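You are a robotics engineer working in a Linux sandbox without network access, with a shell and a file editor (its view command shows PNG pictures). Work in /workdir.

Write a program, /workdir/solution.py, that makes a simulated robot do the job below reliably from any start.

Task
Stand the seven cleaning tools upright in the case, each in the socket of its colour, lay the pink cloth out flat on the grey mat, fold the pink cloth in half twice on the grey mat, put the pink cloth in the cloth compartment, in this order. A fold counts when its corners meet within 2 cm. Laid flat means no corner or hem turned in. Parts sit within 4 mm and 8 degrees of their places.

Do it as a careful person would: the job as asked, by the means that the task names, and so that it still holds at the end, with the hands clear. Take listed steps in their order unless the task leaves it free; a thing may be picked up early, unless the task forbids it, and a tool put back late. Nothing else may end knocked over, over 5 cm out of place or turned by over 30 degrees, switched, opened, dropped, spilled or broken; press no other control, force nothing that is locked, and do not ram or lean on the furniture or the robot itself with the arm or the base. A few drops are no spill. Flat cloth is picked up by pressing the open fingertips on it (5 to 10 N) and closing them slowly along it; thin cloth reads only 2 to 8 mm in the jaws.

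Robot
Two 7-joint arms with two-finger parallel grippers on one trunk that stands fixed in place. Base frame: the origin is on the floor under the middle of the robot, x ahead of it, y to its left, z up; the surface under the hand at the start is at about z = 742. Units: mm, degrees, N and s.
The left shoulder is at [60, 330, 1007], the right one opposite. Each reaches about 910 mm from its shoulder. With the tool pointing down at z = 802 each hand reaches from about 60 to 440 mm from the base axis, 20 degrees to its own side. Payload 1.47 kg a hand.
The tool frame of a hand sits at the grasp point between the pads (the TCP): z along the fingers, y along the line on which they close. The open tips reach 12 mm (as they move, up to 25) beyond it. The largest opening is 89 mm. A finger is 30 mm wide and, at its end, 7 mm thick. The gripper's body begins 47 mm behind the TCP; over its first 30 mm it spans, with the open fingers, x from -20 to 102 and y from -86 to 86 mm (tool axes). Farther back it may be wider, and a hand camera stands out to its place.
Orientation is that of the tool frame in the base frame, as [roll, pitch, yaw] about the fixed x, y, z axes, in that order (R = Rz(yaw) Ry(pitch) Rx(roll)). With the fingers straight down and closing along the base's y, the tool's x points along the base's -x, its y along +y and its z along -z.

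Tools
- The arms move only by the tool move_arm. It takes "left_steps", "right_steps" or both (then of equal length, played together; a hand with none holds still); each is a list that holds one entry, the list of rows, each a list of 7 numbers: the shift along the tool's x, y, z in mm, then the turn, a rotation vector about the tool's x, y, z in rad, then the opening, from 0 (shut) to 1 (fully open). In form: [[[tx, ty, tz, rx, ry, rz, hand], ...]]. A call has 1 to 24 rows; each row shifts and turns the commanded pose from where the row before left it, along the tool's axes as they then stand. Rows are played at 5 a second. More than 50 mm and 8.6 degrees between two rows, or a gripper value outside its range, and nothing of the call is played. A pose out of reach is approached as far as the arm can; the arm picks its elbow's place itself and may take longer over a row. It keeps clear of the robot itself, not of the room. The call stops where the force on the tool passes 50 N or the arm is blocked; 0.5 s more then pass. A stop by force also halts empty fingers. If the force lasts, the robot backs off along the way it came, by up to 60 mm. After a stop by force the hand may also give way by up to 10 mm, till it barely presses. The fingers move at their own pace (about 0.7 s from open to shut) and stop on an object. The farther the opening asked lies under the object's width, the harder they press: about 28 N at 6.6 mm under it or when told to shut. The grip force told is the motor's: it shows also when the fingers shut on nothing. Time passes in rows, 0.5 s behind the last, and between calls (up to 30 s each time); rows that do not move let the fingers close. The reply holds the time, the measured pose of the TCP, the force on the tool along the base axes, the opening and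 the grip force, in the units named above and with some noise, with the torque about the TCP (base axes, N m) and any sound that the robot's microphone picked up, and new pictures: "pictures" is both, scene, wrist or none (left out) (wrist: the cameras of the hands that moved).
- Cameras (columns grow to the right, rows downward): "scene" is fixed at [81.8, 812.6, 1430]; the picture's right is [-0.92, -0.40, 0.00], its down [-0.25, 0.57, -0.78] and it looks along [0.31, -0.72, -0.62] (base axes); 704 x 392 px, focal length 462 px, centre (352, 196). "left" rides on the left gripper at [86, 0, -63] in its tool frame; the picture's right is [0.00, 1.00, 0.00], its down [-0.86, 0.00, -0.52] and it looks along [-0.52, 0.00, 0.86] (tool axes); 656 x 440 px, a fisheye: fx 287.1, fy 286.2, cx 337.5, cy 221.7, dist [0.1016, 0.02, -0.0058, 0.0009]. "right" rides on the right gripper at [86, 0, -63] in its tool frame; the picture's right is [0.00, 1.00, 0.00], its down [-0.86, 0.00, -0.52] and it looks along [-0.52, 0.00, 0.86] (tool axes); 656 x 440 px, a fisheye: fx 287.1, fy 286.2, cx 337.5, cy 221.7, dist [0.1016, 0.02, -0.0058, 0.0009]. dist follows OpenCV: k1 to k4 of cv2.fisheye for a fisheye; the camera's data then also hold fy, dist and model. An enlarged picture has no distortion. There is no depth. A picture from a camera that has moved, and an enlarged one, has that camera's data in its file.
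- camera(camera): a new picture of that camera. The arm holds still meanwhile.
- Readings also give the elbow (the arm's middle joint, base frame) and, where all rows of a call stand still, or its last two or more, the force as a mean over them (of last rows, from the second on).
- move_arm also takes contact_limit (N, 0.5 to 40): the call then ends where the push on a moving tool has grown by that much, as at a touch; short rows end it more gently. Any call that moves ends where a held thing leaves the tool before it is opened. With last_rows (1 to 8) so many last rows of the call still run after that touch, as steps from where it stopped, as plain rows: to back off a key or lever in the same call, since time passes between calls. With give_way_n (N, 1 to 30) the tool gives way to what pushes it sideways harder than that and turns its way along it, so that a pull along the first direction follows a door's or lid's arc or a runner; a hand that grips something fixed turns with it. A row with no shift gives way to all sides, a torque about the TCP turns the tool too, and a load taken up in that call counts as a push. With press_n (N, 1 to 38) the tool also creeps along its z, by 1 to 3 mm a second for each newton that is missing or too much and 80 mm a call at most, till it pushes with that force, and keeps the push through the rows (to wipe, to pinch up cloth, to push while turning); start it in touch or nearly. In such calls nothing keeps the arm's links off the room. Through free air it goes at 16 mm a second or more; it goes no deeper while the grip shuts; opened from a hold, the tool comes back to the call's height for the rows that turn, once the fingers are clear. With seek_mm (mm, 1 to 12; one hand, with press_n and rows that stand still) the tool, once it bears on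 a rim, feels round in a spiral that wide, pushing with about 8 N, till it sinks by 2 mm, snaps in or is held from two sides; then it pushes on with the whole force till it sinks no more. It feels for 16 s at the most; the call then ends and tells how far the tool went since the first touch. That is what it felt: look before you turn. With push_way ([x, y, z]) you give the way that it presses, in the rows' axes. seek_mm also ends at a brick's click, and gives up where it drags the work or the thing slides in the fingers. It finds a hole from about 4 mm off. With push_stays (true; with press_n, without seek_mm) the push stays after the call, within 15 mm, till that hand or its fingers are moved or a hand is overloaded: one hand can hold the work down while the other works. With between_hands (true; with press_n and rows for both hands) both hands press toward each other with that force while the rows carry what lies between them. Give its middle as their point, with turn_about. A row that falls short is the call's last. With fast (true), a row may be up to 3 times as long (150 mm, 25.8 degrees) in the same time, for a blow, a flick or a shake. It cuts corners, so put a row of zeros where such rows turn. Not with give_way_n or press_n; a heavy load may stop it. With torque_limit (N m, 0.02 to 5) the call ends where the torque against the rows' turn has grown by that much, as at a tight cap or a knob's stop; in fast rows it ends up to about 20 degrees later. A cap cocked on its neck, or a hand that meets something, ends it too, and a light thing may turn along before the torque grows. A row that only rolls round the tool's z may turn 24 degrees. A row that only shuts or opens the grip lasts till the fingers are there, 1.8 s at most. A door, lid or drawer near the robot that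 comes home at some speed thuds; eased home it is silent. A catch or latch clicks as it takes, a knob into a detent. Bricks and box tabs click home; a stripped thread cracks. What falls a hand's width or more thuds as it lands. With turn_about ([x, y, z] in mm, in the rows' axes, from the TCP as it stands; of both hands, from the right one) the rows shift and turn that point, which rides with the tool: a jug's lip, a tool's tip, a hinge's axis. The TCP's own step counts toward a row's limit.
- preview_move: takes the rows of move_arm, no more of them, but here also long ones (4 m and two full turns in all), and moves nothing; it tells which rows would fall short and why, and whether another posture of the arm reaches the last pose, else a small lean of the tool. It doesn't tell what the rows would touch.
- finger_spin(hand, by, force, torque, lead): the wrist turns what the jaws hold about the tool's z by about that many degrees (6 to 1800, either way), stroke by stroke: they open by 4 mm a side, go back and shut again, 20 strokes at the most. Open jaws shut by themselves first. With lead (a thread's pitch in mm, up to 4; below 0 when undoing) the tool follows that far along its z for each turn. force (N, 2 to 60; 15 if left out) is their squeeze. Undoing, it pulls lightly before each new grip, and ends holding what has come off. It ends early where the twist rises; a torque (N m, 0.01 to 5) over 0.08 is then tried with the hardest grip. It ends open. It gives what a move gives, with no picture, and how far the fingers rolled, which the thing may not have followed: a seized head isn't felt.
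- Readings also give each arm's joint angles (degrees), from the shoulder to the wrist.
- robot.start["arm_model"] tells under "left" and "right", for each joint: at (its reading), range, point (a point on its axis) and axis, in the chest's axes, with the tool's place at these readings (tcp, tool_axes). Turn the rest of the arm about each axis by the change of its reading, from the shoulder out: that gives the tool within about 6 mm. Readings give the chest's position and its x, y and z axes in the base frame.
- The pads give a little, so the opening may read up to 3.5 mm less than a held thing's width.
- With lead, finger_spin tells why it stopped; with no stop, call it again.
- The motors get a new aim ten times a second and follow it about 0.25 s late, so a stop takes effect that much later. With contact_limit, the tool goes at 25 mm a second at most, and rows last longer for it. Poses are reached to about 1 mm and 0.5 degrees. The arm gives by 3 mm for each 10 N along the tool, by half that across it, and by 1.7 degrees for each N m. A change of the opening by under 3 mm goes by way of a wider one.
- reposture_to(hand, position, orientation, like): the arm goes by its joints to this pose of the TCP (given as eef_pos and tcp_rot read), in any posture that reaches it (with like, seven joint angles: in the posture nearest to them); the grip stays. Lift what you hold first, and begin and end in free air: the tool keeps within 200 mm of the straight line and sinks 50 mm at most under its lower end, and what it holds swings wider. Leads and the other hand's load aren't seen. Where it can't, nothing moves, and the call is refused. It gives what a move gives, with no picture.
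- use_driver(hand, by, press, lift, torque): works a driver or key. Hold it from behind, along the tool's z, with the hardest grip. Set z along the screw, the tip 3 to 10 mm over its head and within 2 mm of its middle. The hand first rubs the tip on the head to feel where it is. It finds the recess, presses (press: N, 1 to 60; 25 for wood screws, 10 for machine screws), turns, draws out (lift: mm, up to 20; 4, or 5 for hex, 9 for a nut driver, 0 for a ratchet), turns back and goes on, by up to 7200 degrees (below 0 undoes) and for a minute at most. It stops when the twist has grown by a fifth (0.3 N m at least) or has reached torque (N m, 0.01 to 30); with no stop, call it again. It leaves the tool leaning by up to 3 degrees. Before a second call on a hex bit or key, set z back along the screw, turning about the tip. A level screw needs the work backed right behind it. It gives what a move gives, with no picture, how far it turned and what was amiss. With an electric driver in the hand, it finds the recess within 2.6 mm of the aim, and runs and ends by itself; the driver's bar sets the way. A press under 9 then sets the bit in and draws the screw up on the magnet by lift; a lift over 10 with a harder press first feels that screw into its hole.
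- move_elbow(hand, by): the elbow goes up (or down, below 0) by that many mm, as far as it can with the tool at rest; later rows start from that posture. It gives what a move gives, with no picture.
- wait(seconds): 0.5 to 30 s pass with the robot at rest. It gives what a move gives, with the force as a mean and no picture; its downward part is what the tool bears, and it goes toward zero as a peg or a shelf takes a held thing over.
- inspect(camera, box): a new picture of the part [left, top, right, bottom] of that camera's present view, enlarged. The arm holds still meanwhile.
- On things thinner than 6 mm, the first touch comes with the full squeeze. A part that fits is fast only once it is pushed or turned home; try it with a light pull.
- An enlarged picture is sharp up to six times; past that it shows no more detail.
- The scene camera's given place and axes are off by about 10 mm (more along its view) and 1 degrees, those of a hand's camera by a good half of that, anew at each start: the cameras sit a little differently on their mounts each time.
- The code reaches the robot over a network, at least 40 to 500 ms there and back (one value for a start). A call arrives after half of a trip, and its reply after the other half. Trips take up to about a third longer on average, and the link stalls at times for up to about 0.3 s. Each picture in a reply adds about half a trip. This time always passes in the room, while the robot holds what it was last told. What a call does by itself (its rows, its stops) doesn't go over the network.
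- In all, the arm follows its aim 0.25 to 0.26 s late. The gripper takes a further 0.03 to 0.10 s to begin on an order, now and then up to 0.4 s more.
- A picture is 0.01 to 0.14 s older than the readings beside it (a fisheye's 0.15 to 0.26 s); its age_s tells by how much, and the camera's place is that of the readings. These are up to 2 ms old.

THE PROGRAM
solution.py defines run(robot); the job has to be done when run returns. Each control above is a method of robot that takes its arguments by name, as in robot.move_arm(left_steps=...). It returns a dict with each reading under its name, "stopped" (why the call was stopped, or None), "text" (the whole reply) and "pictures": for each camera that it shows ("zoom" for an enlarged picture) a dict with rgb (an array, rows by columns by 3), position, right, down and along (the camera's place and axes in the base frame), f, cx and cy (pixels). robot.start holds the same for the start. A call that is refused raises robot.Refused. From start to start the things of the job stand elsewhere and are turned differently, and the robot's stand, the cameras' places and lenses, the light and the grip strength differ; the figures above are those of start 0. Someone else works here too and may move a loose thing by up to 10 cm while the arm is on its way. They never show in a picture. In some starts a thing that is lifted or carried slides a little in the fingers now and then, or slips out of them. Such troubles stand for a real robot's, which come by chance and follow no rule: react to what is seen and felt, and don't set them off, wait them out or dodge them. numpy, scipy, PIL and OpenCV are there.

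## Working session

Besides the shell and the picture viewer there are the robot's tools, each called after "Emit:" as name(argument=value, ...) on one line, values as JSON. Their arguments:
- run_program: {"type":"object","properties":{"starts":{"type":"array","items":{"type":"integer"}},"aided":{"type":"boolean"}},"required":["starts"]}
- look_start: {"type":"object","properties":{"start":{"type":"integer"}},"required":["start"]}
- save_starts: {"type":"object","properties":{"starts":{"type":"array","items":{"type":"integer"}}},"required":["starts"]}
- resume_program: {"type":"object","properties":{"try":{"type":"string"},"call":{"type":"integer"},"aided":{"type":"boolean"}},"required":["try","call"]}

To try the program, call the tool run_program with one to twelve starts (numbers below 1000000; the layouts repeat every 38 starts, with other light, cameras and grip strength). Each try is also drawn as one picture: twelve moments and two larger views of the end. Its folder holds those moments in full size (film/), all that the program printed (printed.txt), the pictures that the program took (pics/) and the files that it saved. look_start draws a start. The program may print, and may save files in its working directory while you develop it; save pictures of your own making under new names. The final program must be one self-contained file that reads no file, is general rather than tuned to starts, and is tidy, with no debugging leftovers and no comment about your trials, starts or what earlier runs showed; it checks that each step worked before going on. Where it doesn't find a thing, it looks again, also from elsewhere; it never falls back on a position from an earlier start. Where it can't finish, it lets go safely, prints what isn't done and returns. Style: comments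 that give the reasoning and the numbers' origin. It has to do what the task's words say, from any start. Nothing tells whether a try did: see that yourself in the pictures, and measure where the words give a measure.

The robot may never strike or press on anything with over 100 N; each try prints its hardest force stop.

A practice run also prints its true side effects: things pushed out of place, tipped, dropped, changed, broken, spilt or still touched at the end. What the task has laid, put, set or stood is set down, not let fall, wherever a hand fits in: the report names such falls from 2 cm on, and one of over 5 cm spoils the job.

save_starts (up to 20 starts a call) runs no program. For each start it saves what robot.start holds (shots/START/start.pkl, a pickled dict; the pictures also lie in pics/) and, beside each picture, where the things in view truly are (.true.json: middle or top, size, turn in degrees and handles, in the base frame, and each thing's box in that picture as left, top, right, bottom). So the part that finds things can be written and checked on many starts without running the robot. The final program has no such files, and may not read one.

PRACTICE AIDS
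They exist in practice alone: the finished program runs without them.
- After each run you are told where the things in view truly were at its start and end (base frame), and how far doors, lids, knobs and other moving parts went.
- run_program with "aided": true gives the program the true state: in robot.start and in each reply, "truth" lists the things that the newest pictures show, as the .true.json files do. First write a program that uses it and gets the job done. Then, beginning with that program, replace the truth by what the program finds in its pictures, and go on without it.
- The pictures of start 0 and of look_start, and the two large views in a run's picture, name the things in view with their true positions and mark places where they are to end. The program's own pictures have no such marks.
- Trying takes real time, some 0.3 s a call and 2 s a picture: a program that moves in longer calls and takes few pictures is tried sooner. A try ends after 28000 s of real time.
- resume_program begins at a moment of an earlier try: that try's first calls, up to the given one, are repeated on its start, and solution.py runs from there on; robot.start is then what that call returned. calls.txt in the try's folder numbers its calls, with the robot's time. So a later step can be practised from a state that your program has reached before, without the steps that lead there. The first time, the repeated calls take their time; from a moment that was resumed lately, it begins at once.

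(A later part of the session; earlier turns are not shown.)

View /workdir/w/a.png

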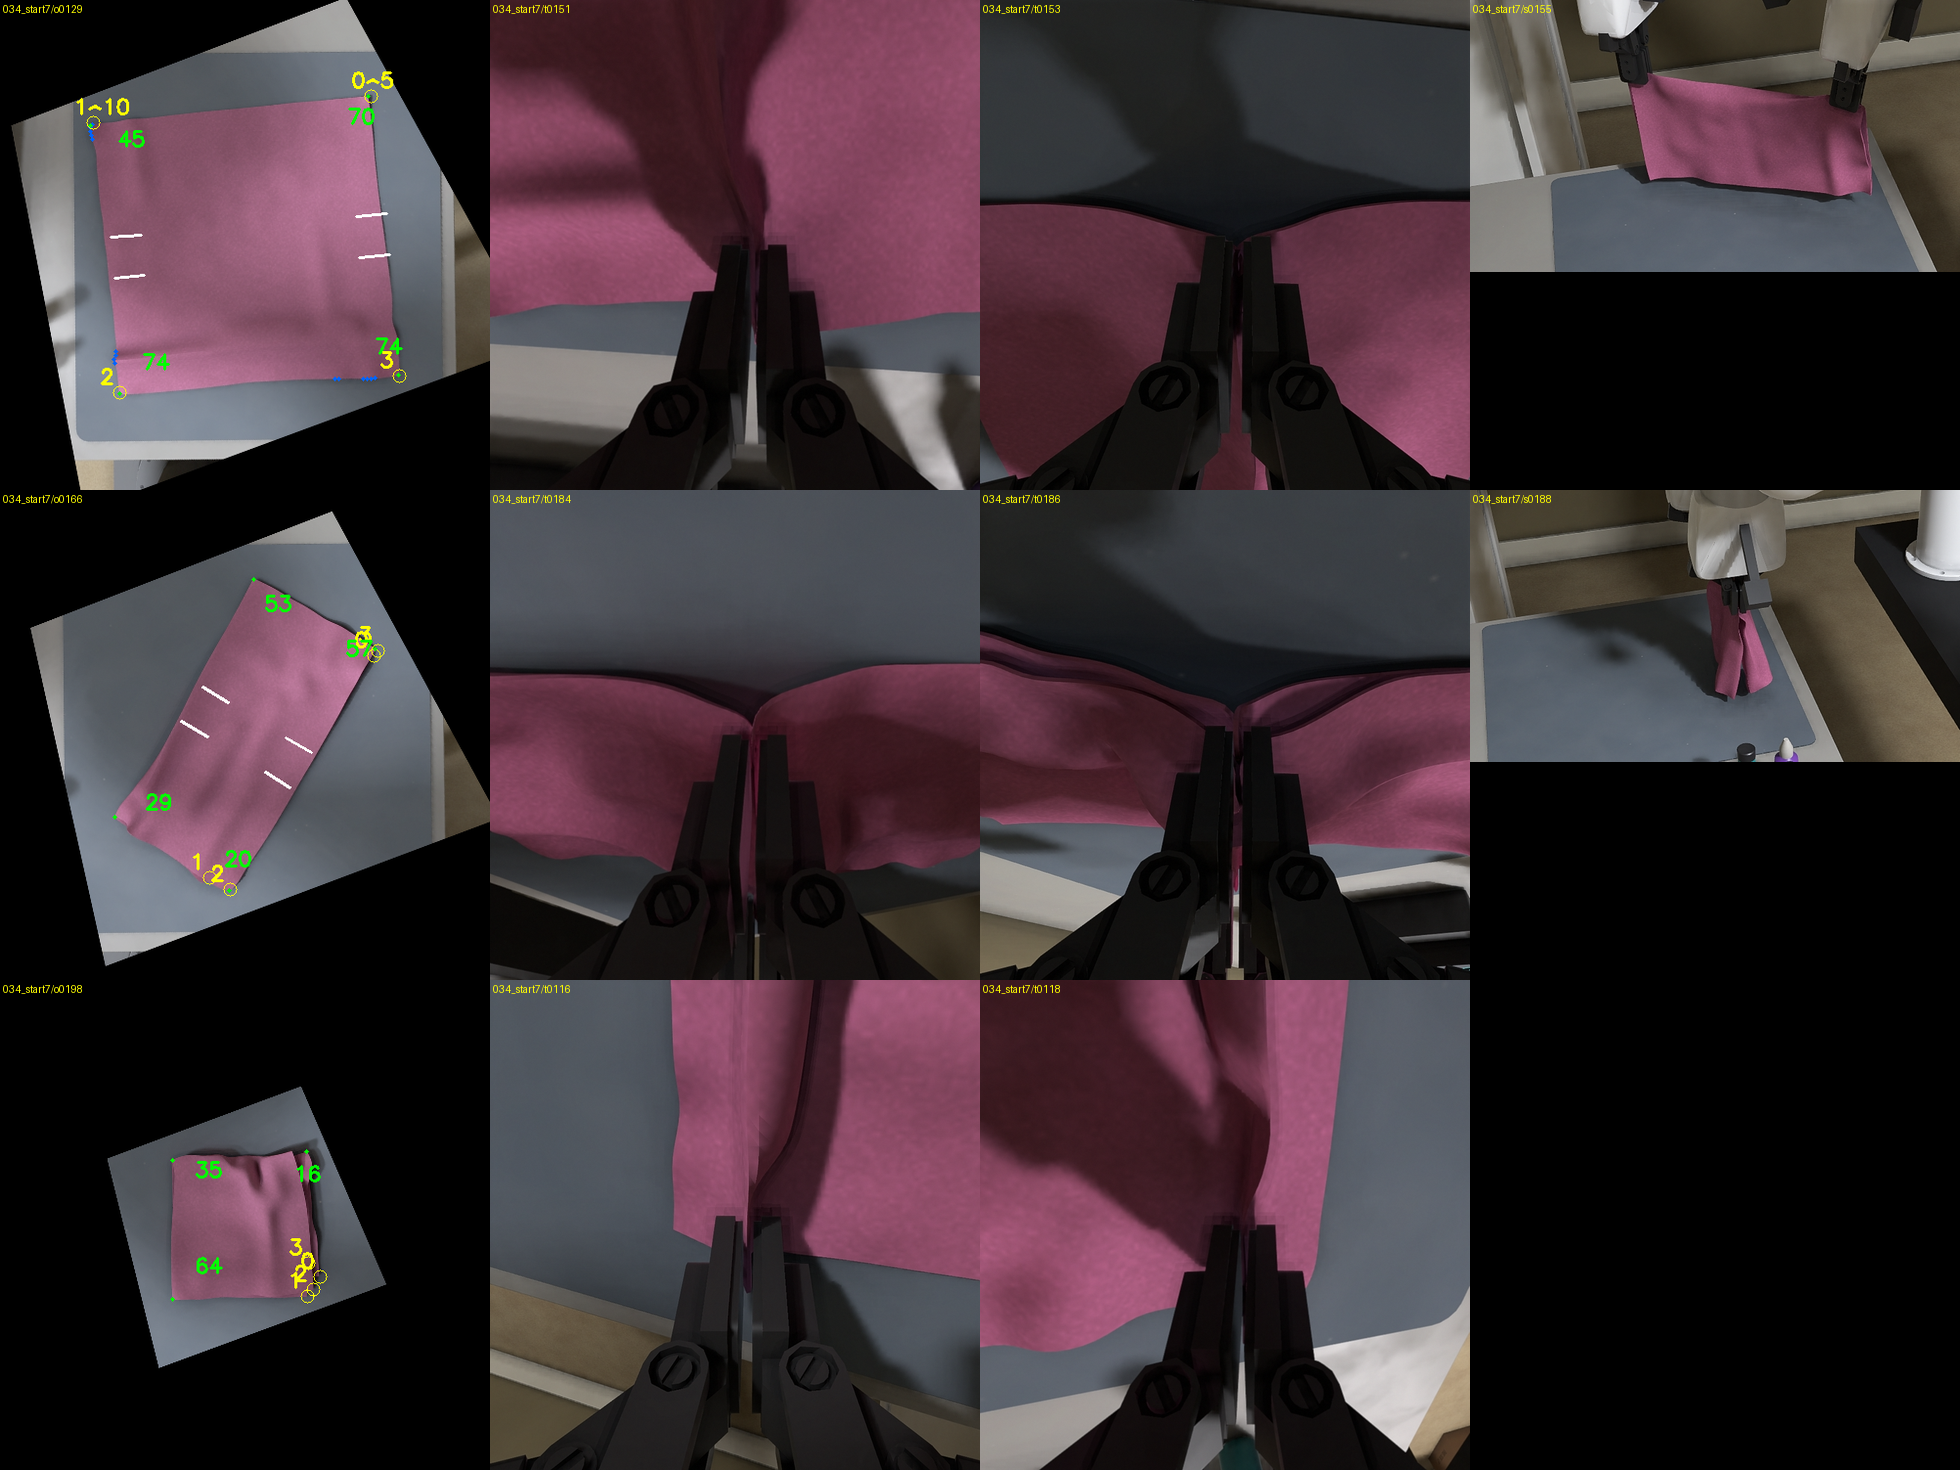

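```bash
cd /workdir; wc -l src/*.py w/*.py; cat src/10_base.py src/20_rig.py
```

```text
   230 src/10_base.py
   209 src/20_rig.py
   142 src/30_find.py
   133 src/32_toolsee.py
   223 src/35_site.py
   233 src/40_tools.py
   175 src/50_clothsee.py
   207 src/55_handling.py
   292 src/60_cloth.py
    52 w/cal0.py
     1 w/cfg.py
    13 w/crop.py
    86 w/dev.py
    54 w/exp1.py
    27 w/exp10.py
    17 w/exp2.py
    23 w/exp3.py
     9 w/exp4.py
    67 w/exp5.py
     9 w/exp6.py
    38 w/exp7.py
    35 w/exp8.py
    19 w/exp9.py
    20 w/hue.py
    22 w/hue2.py
    78 w/lib0.py
    47 w/lib6.py
     5 w/mkcfg.py
    24 w/mont.py
    10 w/names.py
     1 w/p.py
    11 w/pic.py
    21 w/prof.py
     5 w/res.py
    10 w/rv.py
  1844 w/sol.py
     4 w/sub.py
     8 w/t1.py
    15 w/t10.py
    14 w/t2.py
    22 w/t3.py
    14 w/t4.py
    12 w/t5.py
    22 w/t6.py
    15 w/t7.py
    24 w/t8.py
    24 w/t9.py
    19 w/tab.py
  4585 total
"""Packs the cleaning kit: seven tools into their sockets, then the cloth, spread and folded.

Everything is found with the two hand cameras, which are first calibrated on the case's
coloured rings. Every step is a loop of look, act, look again, so a thing that was moved or
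that slipped is simply found anew. Lengths are in mm and angles in degrees, in the base frame.
"""
import itertools
from dataclasses import dataclass
from functools import cached_property, lru_cache

import cv2
import numpy as np
from scipy.ndimage import gaussian_filter1d, map_coordinates, maximum_filter1d
from scipy.optimize import least_squares
from scipy.spatial import cKDTree
from scipy.spatial.transform import Rotation

# ------------------------------------------------------------------------------------------
# The workplace and the things (sizes as measured; their places are always looked for)
# ------------------------------------------------------------------------------------------
TABLE_Z = 740.0
MAT_Z = 742.0
MAT_SIZE = np.array([380.0, 360.0])
TABLE_FROM_MAT = np.array([[-210.0, -192.0], [320.0, 650.0]])     # its corners; a wall is behind
CASE_SIZE = np.array([298.0, 188.0])
CASE_TOP = 770.0
CASE_FLOOR = 746.0
COMPARTMENT_AT = np.array([55.0, 0.0])     # in the case's axes, x along its length
COMPARTMENT_SIZE = 180.0
RING_WIDTH = 4.0
SOCKET_PLAY = 1.0                   # a socket's radius exceeds its tool's by this much
CLOTH_SIZE = 270.0
HALF = CLOTH_SIZE / 2
CLOTH_HUE = 335.0
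UP = np.array([0.0, 0.0, 1.0])


@dataclass(frozen=True)
class Kind:
    """A cleaning tool: a coloured cylinder with a neutral top, and the socket it belongs in."""
    name: str
    hue: float          # of body and ring, in white light
    socket: tuple       # in the case's axes
    radius: float
    rims: tuple         # (radius, height) of each edge round it, from the top of the body up

    @property
    def body(self):
        return self.rims[0][1]

    @property
    def height(self):
        return self.rims[-1][1]

    @property
    def shoulder(self):
        """The height up to which it has its full width."""
        return max(height for radius, height in self.rims if radius >= self.radius)


KINDS = (       # in packing order: those held lowest go first, while there is most room
    Kind("green gel pot", 129, (-69, 23), 18, ((18.3, 44), (18.3, 54.5), (16.8, 56))),
    Kind("purple dropper bottle", 268, (-122, -62), 13, ((13, 52), (7, 58.5), (7, 68), (2.5, 79))),
    Kind("yellow keyboard brush", 42, (-69, 69), 10, ((10, 58), (8.2, 66), (8, 86))),
    Kind("blue screen spray", 222, (-122, 62), 16, ((16, 74), (8, 82), (6, 86), (6, 96), (5, 97))),
    Kind("teal lens pen", 181, (-69, -69), 9.5, ((9.8, 64), (9.8, 74.5), (8.3, 76))),
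    Kind("orange swab tube", 19, (-69, -26), 12, ((12.3, 72), (12.3, 82.5), (10.8, 84))),
    Kind("red air duster", 2, (-122, 0), 17, ((17, 82), (8, 90), (6, 94), (6, 104), (5, 105))),
)


class Setback(Exception):
    """A step did not go as planned; its caller makes things safe, looks and tries again."""


class Slipped(Setback):
    """What a hand held has left it."""


# ------------------------------------------------------------------------------------------
# Geometry
# ------------------------------------------------------------------------------------------
def toward(angle):
    """The level unit vector (or vectors) with that bearing."""
    angle = np.radians(angle)
    return np.stack([np.cos(angle), np.sin(angle)], axis=-1)


def bearing(vector):
    return float(np.degrees(np.arctan2(vector[1], vector[0])))


def wrap(angle, middle=0.0, period=360.0):
    """The equivalent angle nearest to middle."""
    return (angle - middle + period / 2) % period - period / 2 + middle


def length(vectors):
    return np.linalg.norm(vectors, axis=-1)


def unit(vectors):
    return vectors / np.maximum(np.linalg.norm(vectors, axis=-1, keepdims=True), 1e-9)


def at_height(points, z):
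    points = np.asarray(points, float)[..., :2]
    return np.concatenate([points, np.full(points.shape[:-1] + (1,), float(z))], axis=-1)


def outside(*excess):
    """The distance from a box or cylinder, given by how much a point exceeds each extent."""
    excess = np.array(excess)
    return np.linalg.norm(np.maximum(excess, 0), axis=0) + np.minimum(excess.max(axis=0), 0)


@dataclass(frozen=True)
class Frame:
    """Where something lies on the table and how it is turned."""
    middle: np.ndarray
    turn: float

    def to_base(self, local):
        return self.middle + np.asarray(local) @ toward([self.turn, self.turn + 90])

    def to_local(self, points):
        return (np.asarray(points)[..., :2] - self.middle) @ toward([self.turn, self.turn + 90]).T

    def corners(self, size):
        return self.to_base(np.array([[-1, -1], [1, -1], [1, 1], [-1, 1]]) * size / 2)


@dataclass(frozen=True)
class Pose:
    """A hand's pose. From straight down, with its camera on the side that yaw points to, the
    fingers swing out along the level vector lean, by as many degrees as that is long. Unlike
    roll, pitch and yaw these numbers blend smoothly, and yaw tells which way the wrist turns."""
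    tcp: np.ndarray
    yaw: float
    lean: np.ndarray = (0.0, 0.0)

    @cached_property
    def axes(self):
        swing = Rotation.from_rotvec([self.lean[1], -self.lean[0], 0], degrees=True)
        return (swing * Rotation.from_euler("xz", [180, self.yaw], degrees=True)).as_matrix()

    @classmethod
    def putting(cls, local, point, yaw, lean=(0.0, 0.0)):
        """The pose that puts a point given in the tool's axes on a point in the room."""
        return cls(point - cls(point, yaw, lean).axes @ local, yaw, lean)

    def __add__(self, shift):
        return Pose(self.tcp + shift, self.yaw, self.lean)

    def moved_with(self, start, end):
        """The same pose on a thing that has moved from one frame on the table to another."""
        turn = Frame(np.zeros(2), end.turn - start.turn)
        return Pose(at_height(end.to_base(start.to_local(self.tcp)), self.tcp[2]),
                    self.yaw + turn.turn, turn.to_base(self.lean))

    def to_base(self, local):
        return self.tcp + np.asarray(local) @ self.axes.T

    def to_local(self, points):
        return (points - self.tcp) @ self.axes


# ------------------------------------------------------------------------------------------
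# Pictures
# ------------------------------------------------------------------------------------------
class View:
    """A picture with its camera, corrected by mount (a shift and a turn in the camera's axes)
    and by white (the colour in which it shows a neutral surface)."""

    def __init__(self, picture, mount, white=1.0):
        self.picture, self.white = picture, white
        given = np.array([picture["right"], picture["down"], picture["along"]])
        self.position = picture["position"] + mount[:3] @ given
        self.axes = Rotation.from_rotvec(mount[3:] @ given, degrees=True).apply(given)
        self.focal = np.array([picture["f"], picture.get("fy", picture["f"])])
        self.centre = np.array([picture["cx"], picture["cy"]]) - 0.75       # as array indices
        self.size = np.array(picture["rgb"].shape[1::-1])

    @cached_property
    def rgb(self):
        return (np.asarray(self.picture["rgb"]) / self.white).astype(np.float32)

    def _image_radius(self, angle):
        if self.picture.get("model") != "fisheye":
            return np.tan(np.minimum(angle, 1.5))
        return angle * np.polyval([*self.picture["dist"][::-1], 1.0], angle ** 2)

    def project(self, points):
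        seen = (np.asarray(points) - self.position) @ self.axes.T
        angle = np.arctan2(length(seen[..., :2]), seen[..., 2])
        return self.centre + self.focal * unit(seen[..., :2]) * self._image_radius(angle)[..., None]

    def on_level(self, pixels, z):
        """Where the rays of these pixels meet the level z."""
        offset = (pixels - self.centre) / self.focal
        angles = np.linspace(0, 1.5, 1500)
        angle = np.interp(length(offset), self._image_radius(angles), angles)[..., None]
        rays = np.concatenate([unit(offset) * np.sin(angle), np.cos(angle)], axis=-1) @ self.axes
        return self.position + rays * (z - self.position[2]) / rays[..., 2:]

    def shows(self, points):
        pixels = self.project(points)
        return np.all((pixels >= 0) & (pixels <= self.size - 1), axis=-1)

    def sample(self, image, points):
        """A one-channel image's values where these points appear (0 outside the picture)."""
        pixels = self.project(points)
        return map_coordinates(image, [pixels[..., 1], pixels[..., 0]], order=1)

    def resample(self, image, grid):
        """The image as it falls on a grid of points, such as that of level_grid."""
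        pixels = self.project(grid).astype(np.float32)
        return cv2.remap(image, pixels[..., 0], pixels[..., 1], cv2.INTER_LINEAR)


def level_grid(middle, half, z, pitch):
    """A square of points round middle; x grows with the column and y with the row."""
    steps = np.arange(-half, half + pitch / 2, pitch)
    return at_height(np.stack(np.meshgrid(steps, steps), axis=-1) + middle[:2], z)


def peak(image):
    return np.unravel_index(np.argmax(image), image.shape)


# ------------------------------------------------------------------------------------------
# The robot
# ------------------------------------------------------------------------------------------
OPEN = 89.0
STRIDE = 48.0       # mm and degrees per row, just under the limits of move_arm
SWING = 8.3
ROWS_PER_CALL = 24
TIP = np.array([0.0, 0.0, 25.0])    # between the fingertips of a hand opened by up to 40 mm
# From the arm model: the last bend lies 247 mm behind the TCP and 76 mm off the tool's axis,
# and gets at most 649 mm from the shoulder. Near that end the arm is slow, so less is used.
WRIST_BACK, WRIST_ASIDE, ARM_LENGTH = 247.0, 76.0, 636.0
ARM_FOLDED = 200.0
NEAREST = 250.0         # the hand meets its own arm when it comes much nearer to the shoulder
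WRIST_TURN = 160.0      # the last joint turns 175 degrees either way; the elbow's swing uses some
EASY_POSTURE = [-20, -27, 0, 130, 0, 75, 0]     # elbow up, wrist mid-range


class Hand:
    """One arm with its gripper and camera."""

    def __init__(self, rig, name, side):
        self.rig, self.name, self.side = rig, name, side
        self.shoulder = np.array([60.0, 330.0 * side, 1007.0])
        self.asked_gap = OPEN
        self.mount, self.white = np.zeros(6), np.ones(3)
        view = View(rig.robot.start["pictures"][name], self.mount)
        self.camera_at = self.pose.to_local(view.position)
        self.camera_axes = view.axes @ self.pose.axes

    def reading(self, name):
        return self.rig.reply[f"{self.name}_{name}"]

    @property
    def gap(self):
        return self.reading("finger_gap")

    @property
    def pose(self):
        tcp = np.array(self.reading("eef_pos"), float)
        axes = Rotation.from_euler("xyz", self.reading("tcp_rot"), degrees=True).as_matrix()
        lean = np.degrees(np.arccos(np.clip(-axes[2, 2], -1, 1))) * toward(bearing(axes[:, 2]))
        upright = Rotation.from_rotvec([-lean[1], lean[0], 0], degrees=True)
        # The last joint tells how far the wrist is wound up from the arm's own direction.
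        wound = self.heading(tcp) + self.side * self.reading("joint angles")[6]
        return Pose(tcp, wrap(bearing(upright.apply(axes[:, 0])), wound), lean)

    @property
    def tip(self):
        return self.pose.to_base(TIP)

    @property
    def rest_pose(self):
        """High, near and on its own side: out of the other hand's way and view."""
        return Pose(np.array([360.0, 500.0 * self.side, 1030.0]), 25.0 * self.side)

    def heading(self, point):
        return bearing(point[:2] - self.shoulder[:2])

    def reaches(self, pose, spare=0.0):
        back = pose.to_local(self.shoulder) + WRIST_BACK * UP
        span = np.hypot(back[2], length(back[:2]) - WRIST_ASIDE)
        wound = abs(wrap(pose.yaw - self.heading(pose.tcp)))
        # With the hand in line with the forearm the wrist would have to flip, so keep it bent.
        # The raised elbow makes the forearm up to 62 degrees steeper than the arm as a whole.
        bend = (np.degrees(np.arctan2(length(back[:2]) - WRIST_ASIDE, -back[2]))
                - np.interp(span, [200, 400, 600, 650], [62, 55, 28, 10]))
        clear = length((pose.to_base(-120 * UP) - self.shoulder)[:2]) >= NEAREST
        return ARM_FOLDED <= span <= ARM_LENGTH - spare and wound <= WRIST_TURN and bend >= 12 and clear

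    def to(self, pose=None, gap=None, stride=STRIDE, rows=1):
        """One leg of a move. Those of the two hands are played together when joined by |."""
        return {self: (pose, gap, stride, rows)}

    def tip_pose(self, point, yaw, lean=(0.0, 0.0)):
        """The fingertips at point, with a lean as near to this one as the arm allows."""
        for extra in sorted(range(-45, 91, 3), key=abs):
            pose = Pose.putting(TIP, point, yaw, lean + extra * toward(self.heading(point)))
            if self.reaches(pose):
                return pose
        raise Setback(f"the {self.name} hand can't reach {np.round(point)}")

    def raised(self, pose, by):
        """That pose higher up, leaning out further if the arm needs it."""
        return self.tip_pose(pose.to_base(TIP) + by * UP, pose.yaw, pose.lean)

    def view_pose(self, target, distance, slant=0.0, twist=0.0, above=14.0, aside=0.0):
        """A pose whose camera sees target from that distance, from slant degrees off the
        vertical on the shoulder's side (or as near to that as the arm gets) and aside to the right.
        The target shows above the picture's middle, since the fingers fill the lower part."""
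        heading = self.heading(target)
        sight = np.array([0, -np.sin(np.radians(above)), np.cos(np.radians(above))]) @ self.camera_axes
        upright = Pose(target, heading + twist).axes @ sight
        own_lean = np.degrees(np.arccos(-upright[2])) * unit(upright[:2])
        for further, angle in itertools.product((0, 50, 100, 150, 200),
                                                sorted(range(-36, 57, 4), key=lambda a: abs(a - slant))):
            pose = Pose.putting(self.camera_at + (distance + further) * sight, target, heading + twist,
                                angle * toward(heading) + aside * toward(heading + 90) - own_lean)
            if self.reaches(pose, spare=10):
                return pose
        raise Setback(f"the {self.name} hand can't get a view of {np.round(target)}")

    def look(self):
        return View(self.rig.robot.camera(camera=self.name)["pictures"][self.name], self.mount, self.white)

    def look_closely(self, points):
        """An enlarged picture that takes in these points, as far as they are in view."""
        pose = self.pose
        right, down, along = self.camera_axes @ pose.axes.T
        whole = View(dict(self.rig.robot.start["pictures"][self.name], right=right, down=down,
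                          along=along, position=pose.to_base(self.camera_at)), self.mount)
        pixels = whole.project(points).reshape(-1, 2)
        low = np.clip(pixels.min(axis=0) - 4, 0, whole.size - 40)
        high = np.clip(pixels.max(axis=0) + 4, low + 39, whole.size - 1)
        reply = self.rig.robot.inspect(camera=self.name, box=[int(v) for v in (*low, *high)])
        return View(reply["pictures"]["zoom"], self.mount, self.white)


class Rig:
    """Turns poses into the robot's rows and keeps its latest readings."""

    def __init__(self, robot):
        self.robot = robot
        self.reply = robot.start
        self.left, self.right = self.hands = Hand(self, "left", 1), Hand(self, "right", -1)

    def other(self, hand):
        return self.right if hand is self.left else self.left

    def _rows(self, legs):
        """Rows for each hand that takes part, and the pose that each row ends in."""
        hands = [hand for hand in self.hands if any(hand in leg for leg in legs)]
        states = {hand: [np.r_[hand.pose.tcp, hand.pose.yaw, hand.pose.lean, hand.asked_gap]]
                  for hand in hands}
        for leg in legs:
            ends = {hand: states[hand][-1].copy() for hand in hands}
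            count = 1
            for hand, (pose, gap, stride, rows) in leg.items():
                if pose is not None:
                    ends[hand][:6] = *pose.tcp, wrap(pose.yaw, hand.heading(pose.tcp)), *pose.lean
                if gap is not None:
                    ends[hand][6] = gap
                change = ends[hand] - states[hand][-1]
                count = max(count, rows, length(change[:3]) / stride,
                            (abs(change[3]) + length(change[4:6])) / SWING)
            for hand in hands:
                states[hand] += list(np.linspace(states[hand][-1], ends[hand], int(np.ceil(count)) + 1)[1:])
        rows, poses = {}, {}
        for hand in hands:
            path = [Pose(state[:3], state[3], state[4:6]) for state in states[hand]]
            rows[hand] = [np.r_[a.to_local(b.tcp), Rotation.from_matrix(a.axes.T @ b.axes).as_rotvec(),
                                np.clip(state[6] / OPEN, 0, 1)].round(6).tolist()
                          for a, b, state in zip(path, path[1:], states[hand][1:])]
            poses[hand] = path[1:]
        return rows, poses

    def _raise_elbows(self, legs):
        """Move by move an elbow sags outward. Reaching out from there would wind the shoulder
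        up to its stop, so the elbow is raised before a long move."""
        for hand in self.hands:
            goals = [leg[hand][0] for leg in legs if hand in leg and leg[hand][0]]
            lift, roll = np.radians(hand.reading("joint angles")[1:3])
            sag = np.degrees(np.arcsin(abs(np.sin(lift) * np.sin(roll))))
            wound_up = lift < 0 and np.cos(roll) < 0
            if sag > 20 and not wound_up and any(length(goal.tcp - hand.pose.tcp) > 100 for goal in goals):
                self.reply = self.robot.move_elbow(hand=hand.name, by=200)

    def move(self, *legs, **options):
        """Plays the legs. Returns whether a touch (contact_limit) ended them early; any other
        early end is a Setback."""
        if not options:
            self._raise_elbows(legs)
        rows, poses = self._rows(legs)
        count = len(next(iter(rows.values())))
        # Rows go on from the commanded pose, which a loaded arm misses by up to 1 mm per N.
        leeway = {hand: 15 + length(np.array(hand.reading("force"))) for hand in rows}
        for first in range(0, count, ROWS_PER_CALL):
            last = min(first + ROWS_PER_CALL, count)
            steps = {f"{hand.name}_steps": [rows[hand][first:last]] for hand in rows}
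            self.reply = self.robot.move_arm(**steps, **options)
            stopped = self.reply["stopped"]
            if stopped and ("as much as was asked" in stopped or "seek_mm" in options):
                return True
            if stopped:
                raise (Slipped if "left the tool" in stopped else Setback)(stopped)
            for hand in rows:
                # A row out of reach ends a call without a stop. Pressing moves the hand too.
                if "press_n" not in options and length(hand.pose.tcp - poses[hand][last - 1].tcp) > leeway[hand]:
                    raise Setback(f"the {hand.name} arm fell short")
                hand.asked_gap = rows[hand][last - 1][6] * OPEN
        return False

    def settle(self):
        """The arm lags by 0.25 s and a picture is as old again, so wait before measuring."""
        self.reply = self.robot.wait(seconds=0.5)

    def rest(self, hand):
        """Takes an empty hand up and aside, and undoes any twist that its arm has gathered."""
        pose = hand.rest_pose
        if hand.pose.tcp[2] < 940:
            self.move(hand.to(hand.raised(hand.pose, 950 - hand.pose.tcp[2])))
        twist = np.abs(np.subtract(hand.reading("joint angles"), EASY_POSTURE))[[0, 2, 4, 6]]
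        if np.any(twist > [120, 90, 70, 130]):
            angles = Rotation.from_matrix(pose.axes).as_euler("xyz", degrees=True)
            self.reply = self.robot.reposture_to(hand=hand.name, position=pose.tcp.tolist(),
                                                 orientation=angles.tolist(), like=EASY_POSTURE)
        if length(hand.pose.tcp - pose.tcp) > 20 or hand.asked_gap < OPEN - 1:
            self.move(hand.to(pose, OPEN))
```

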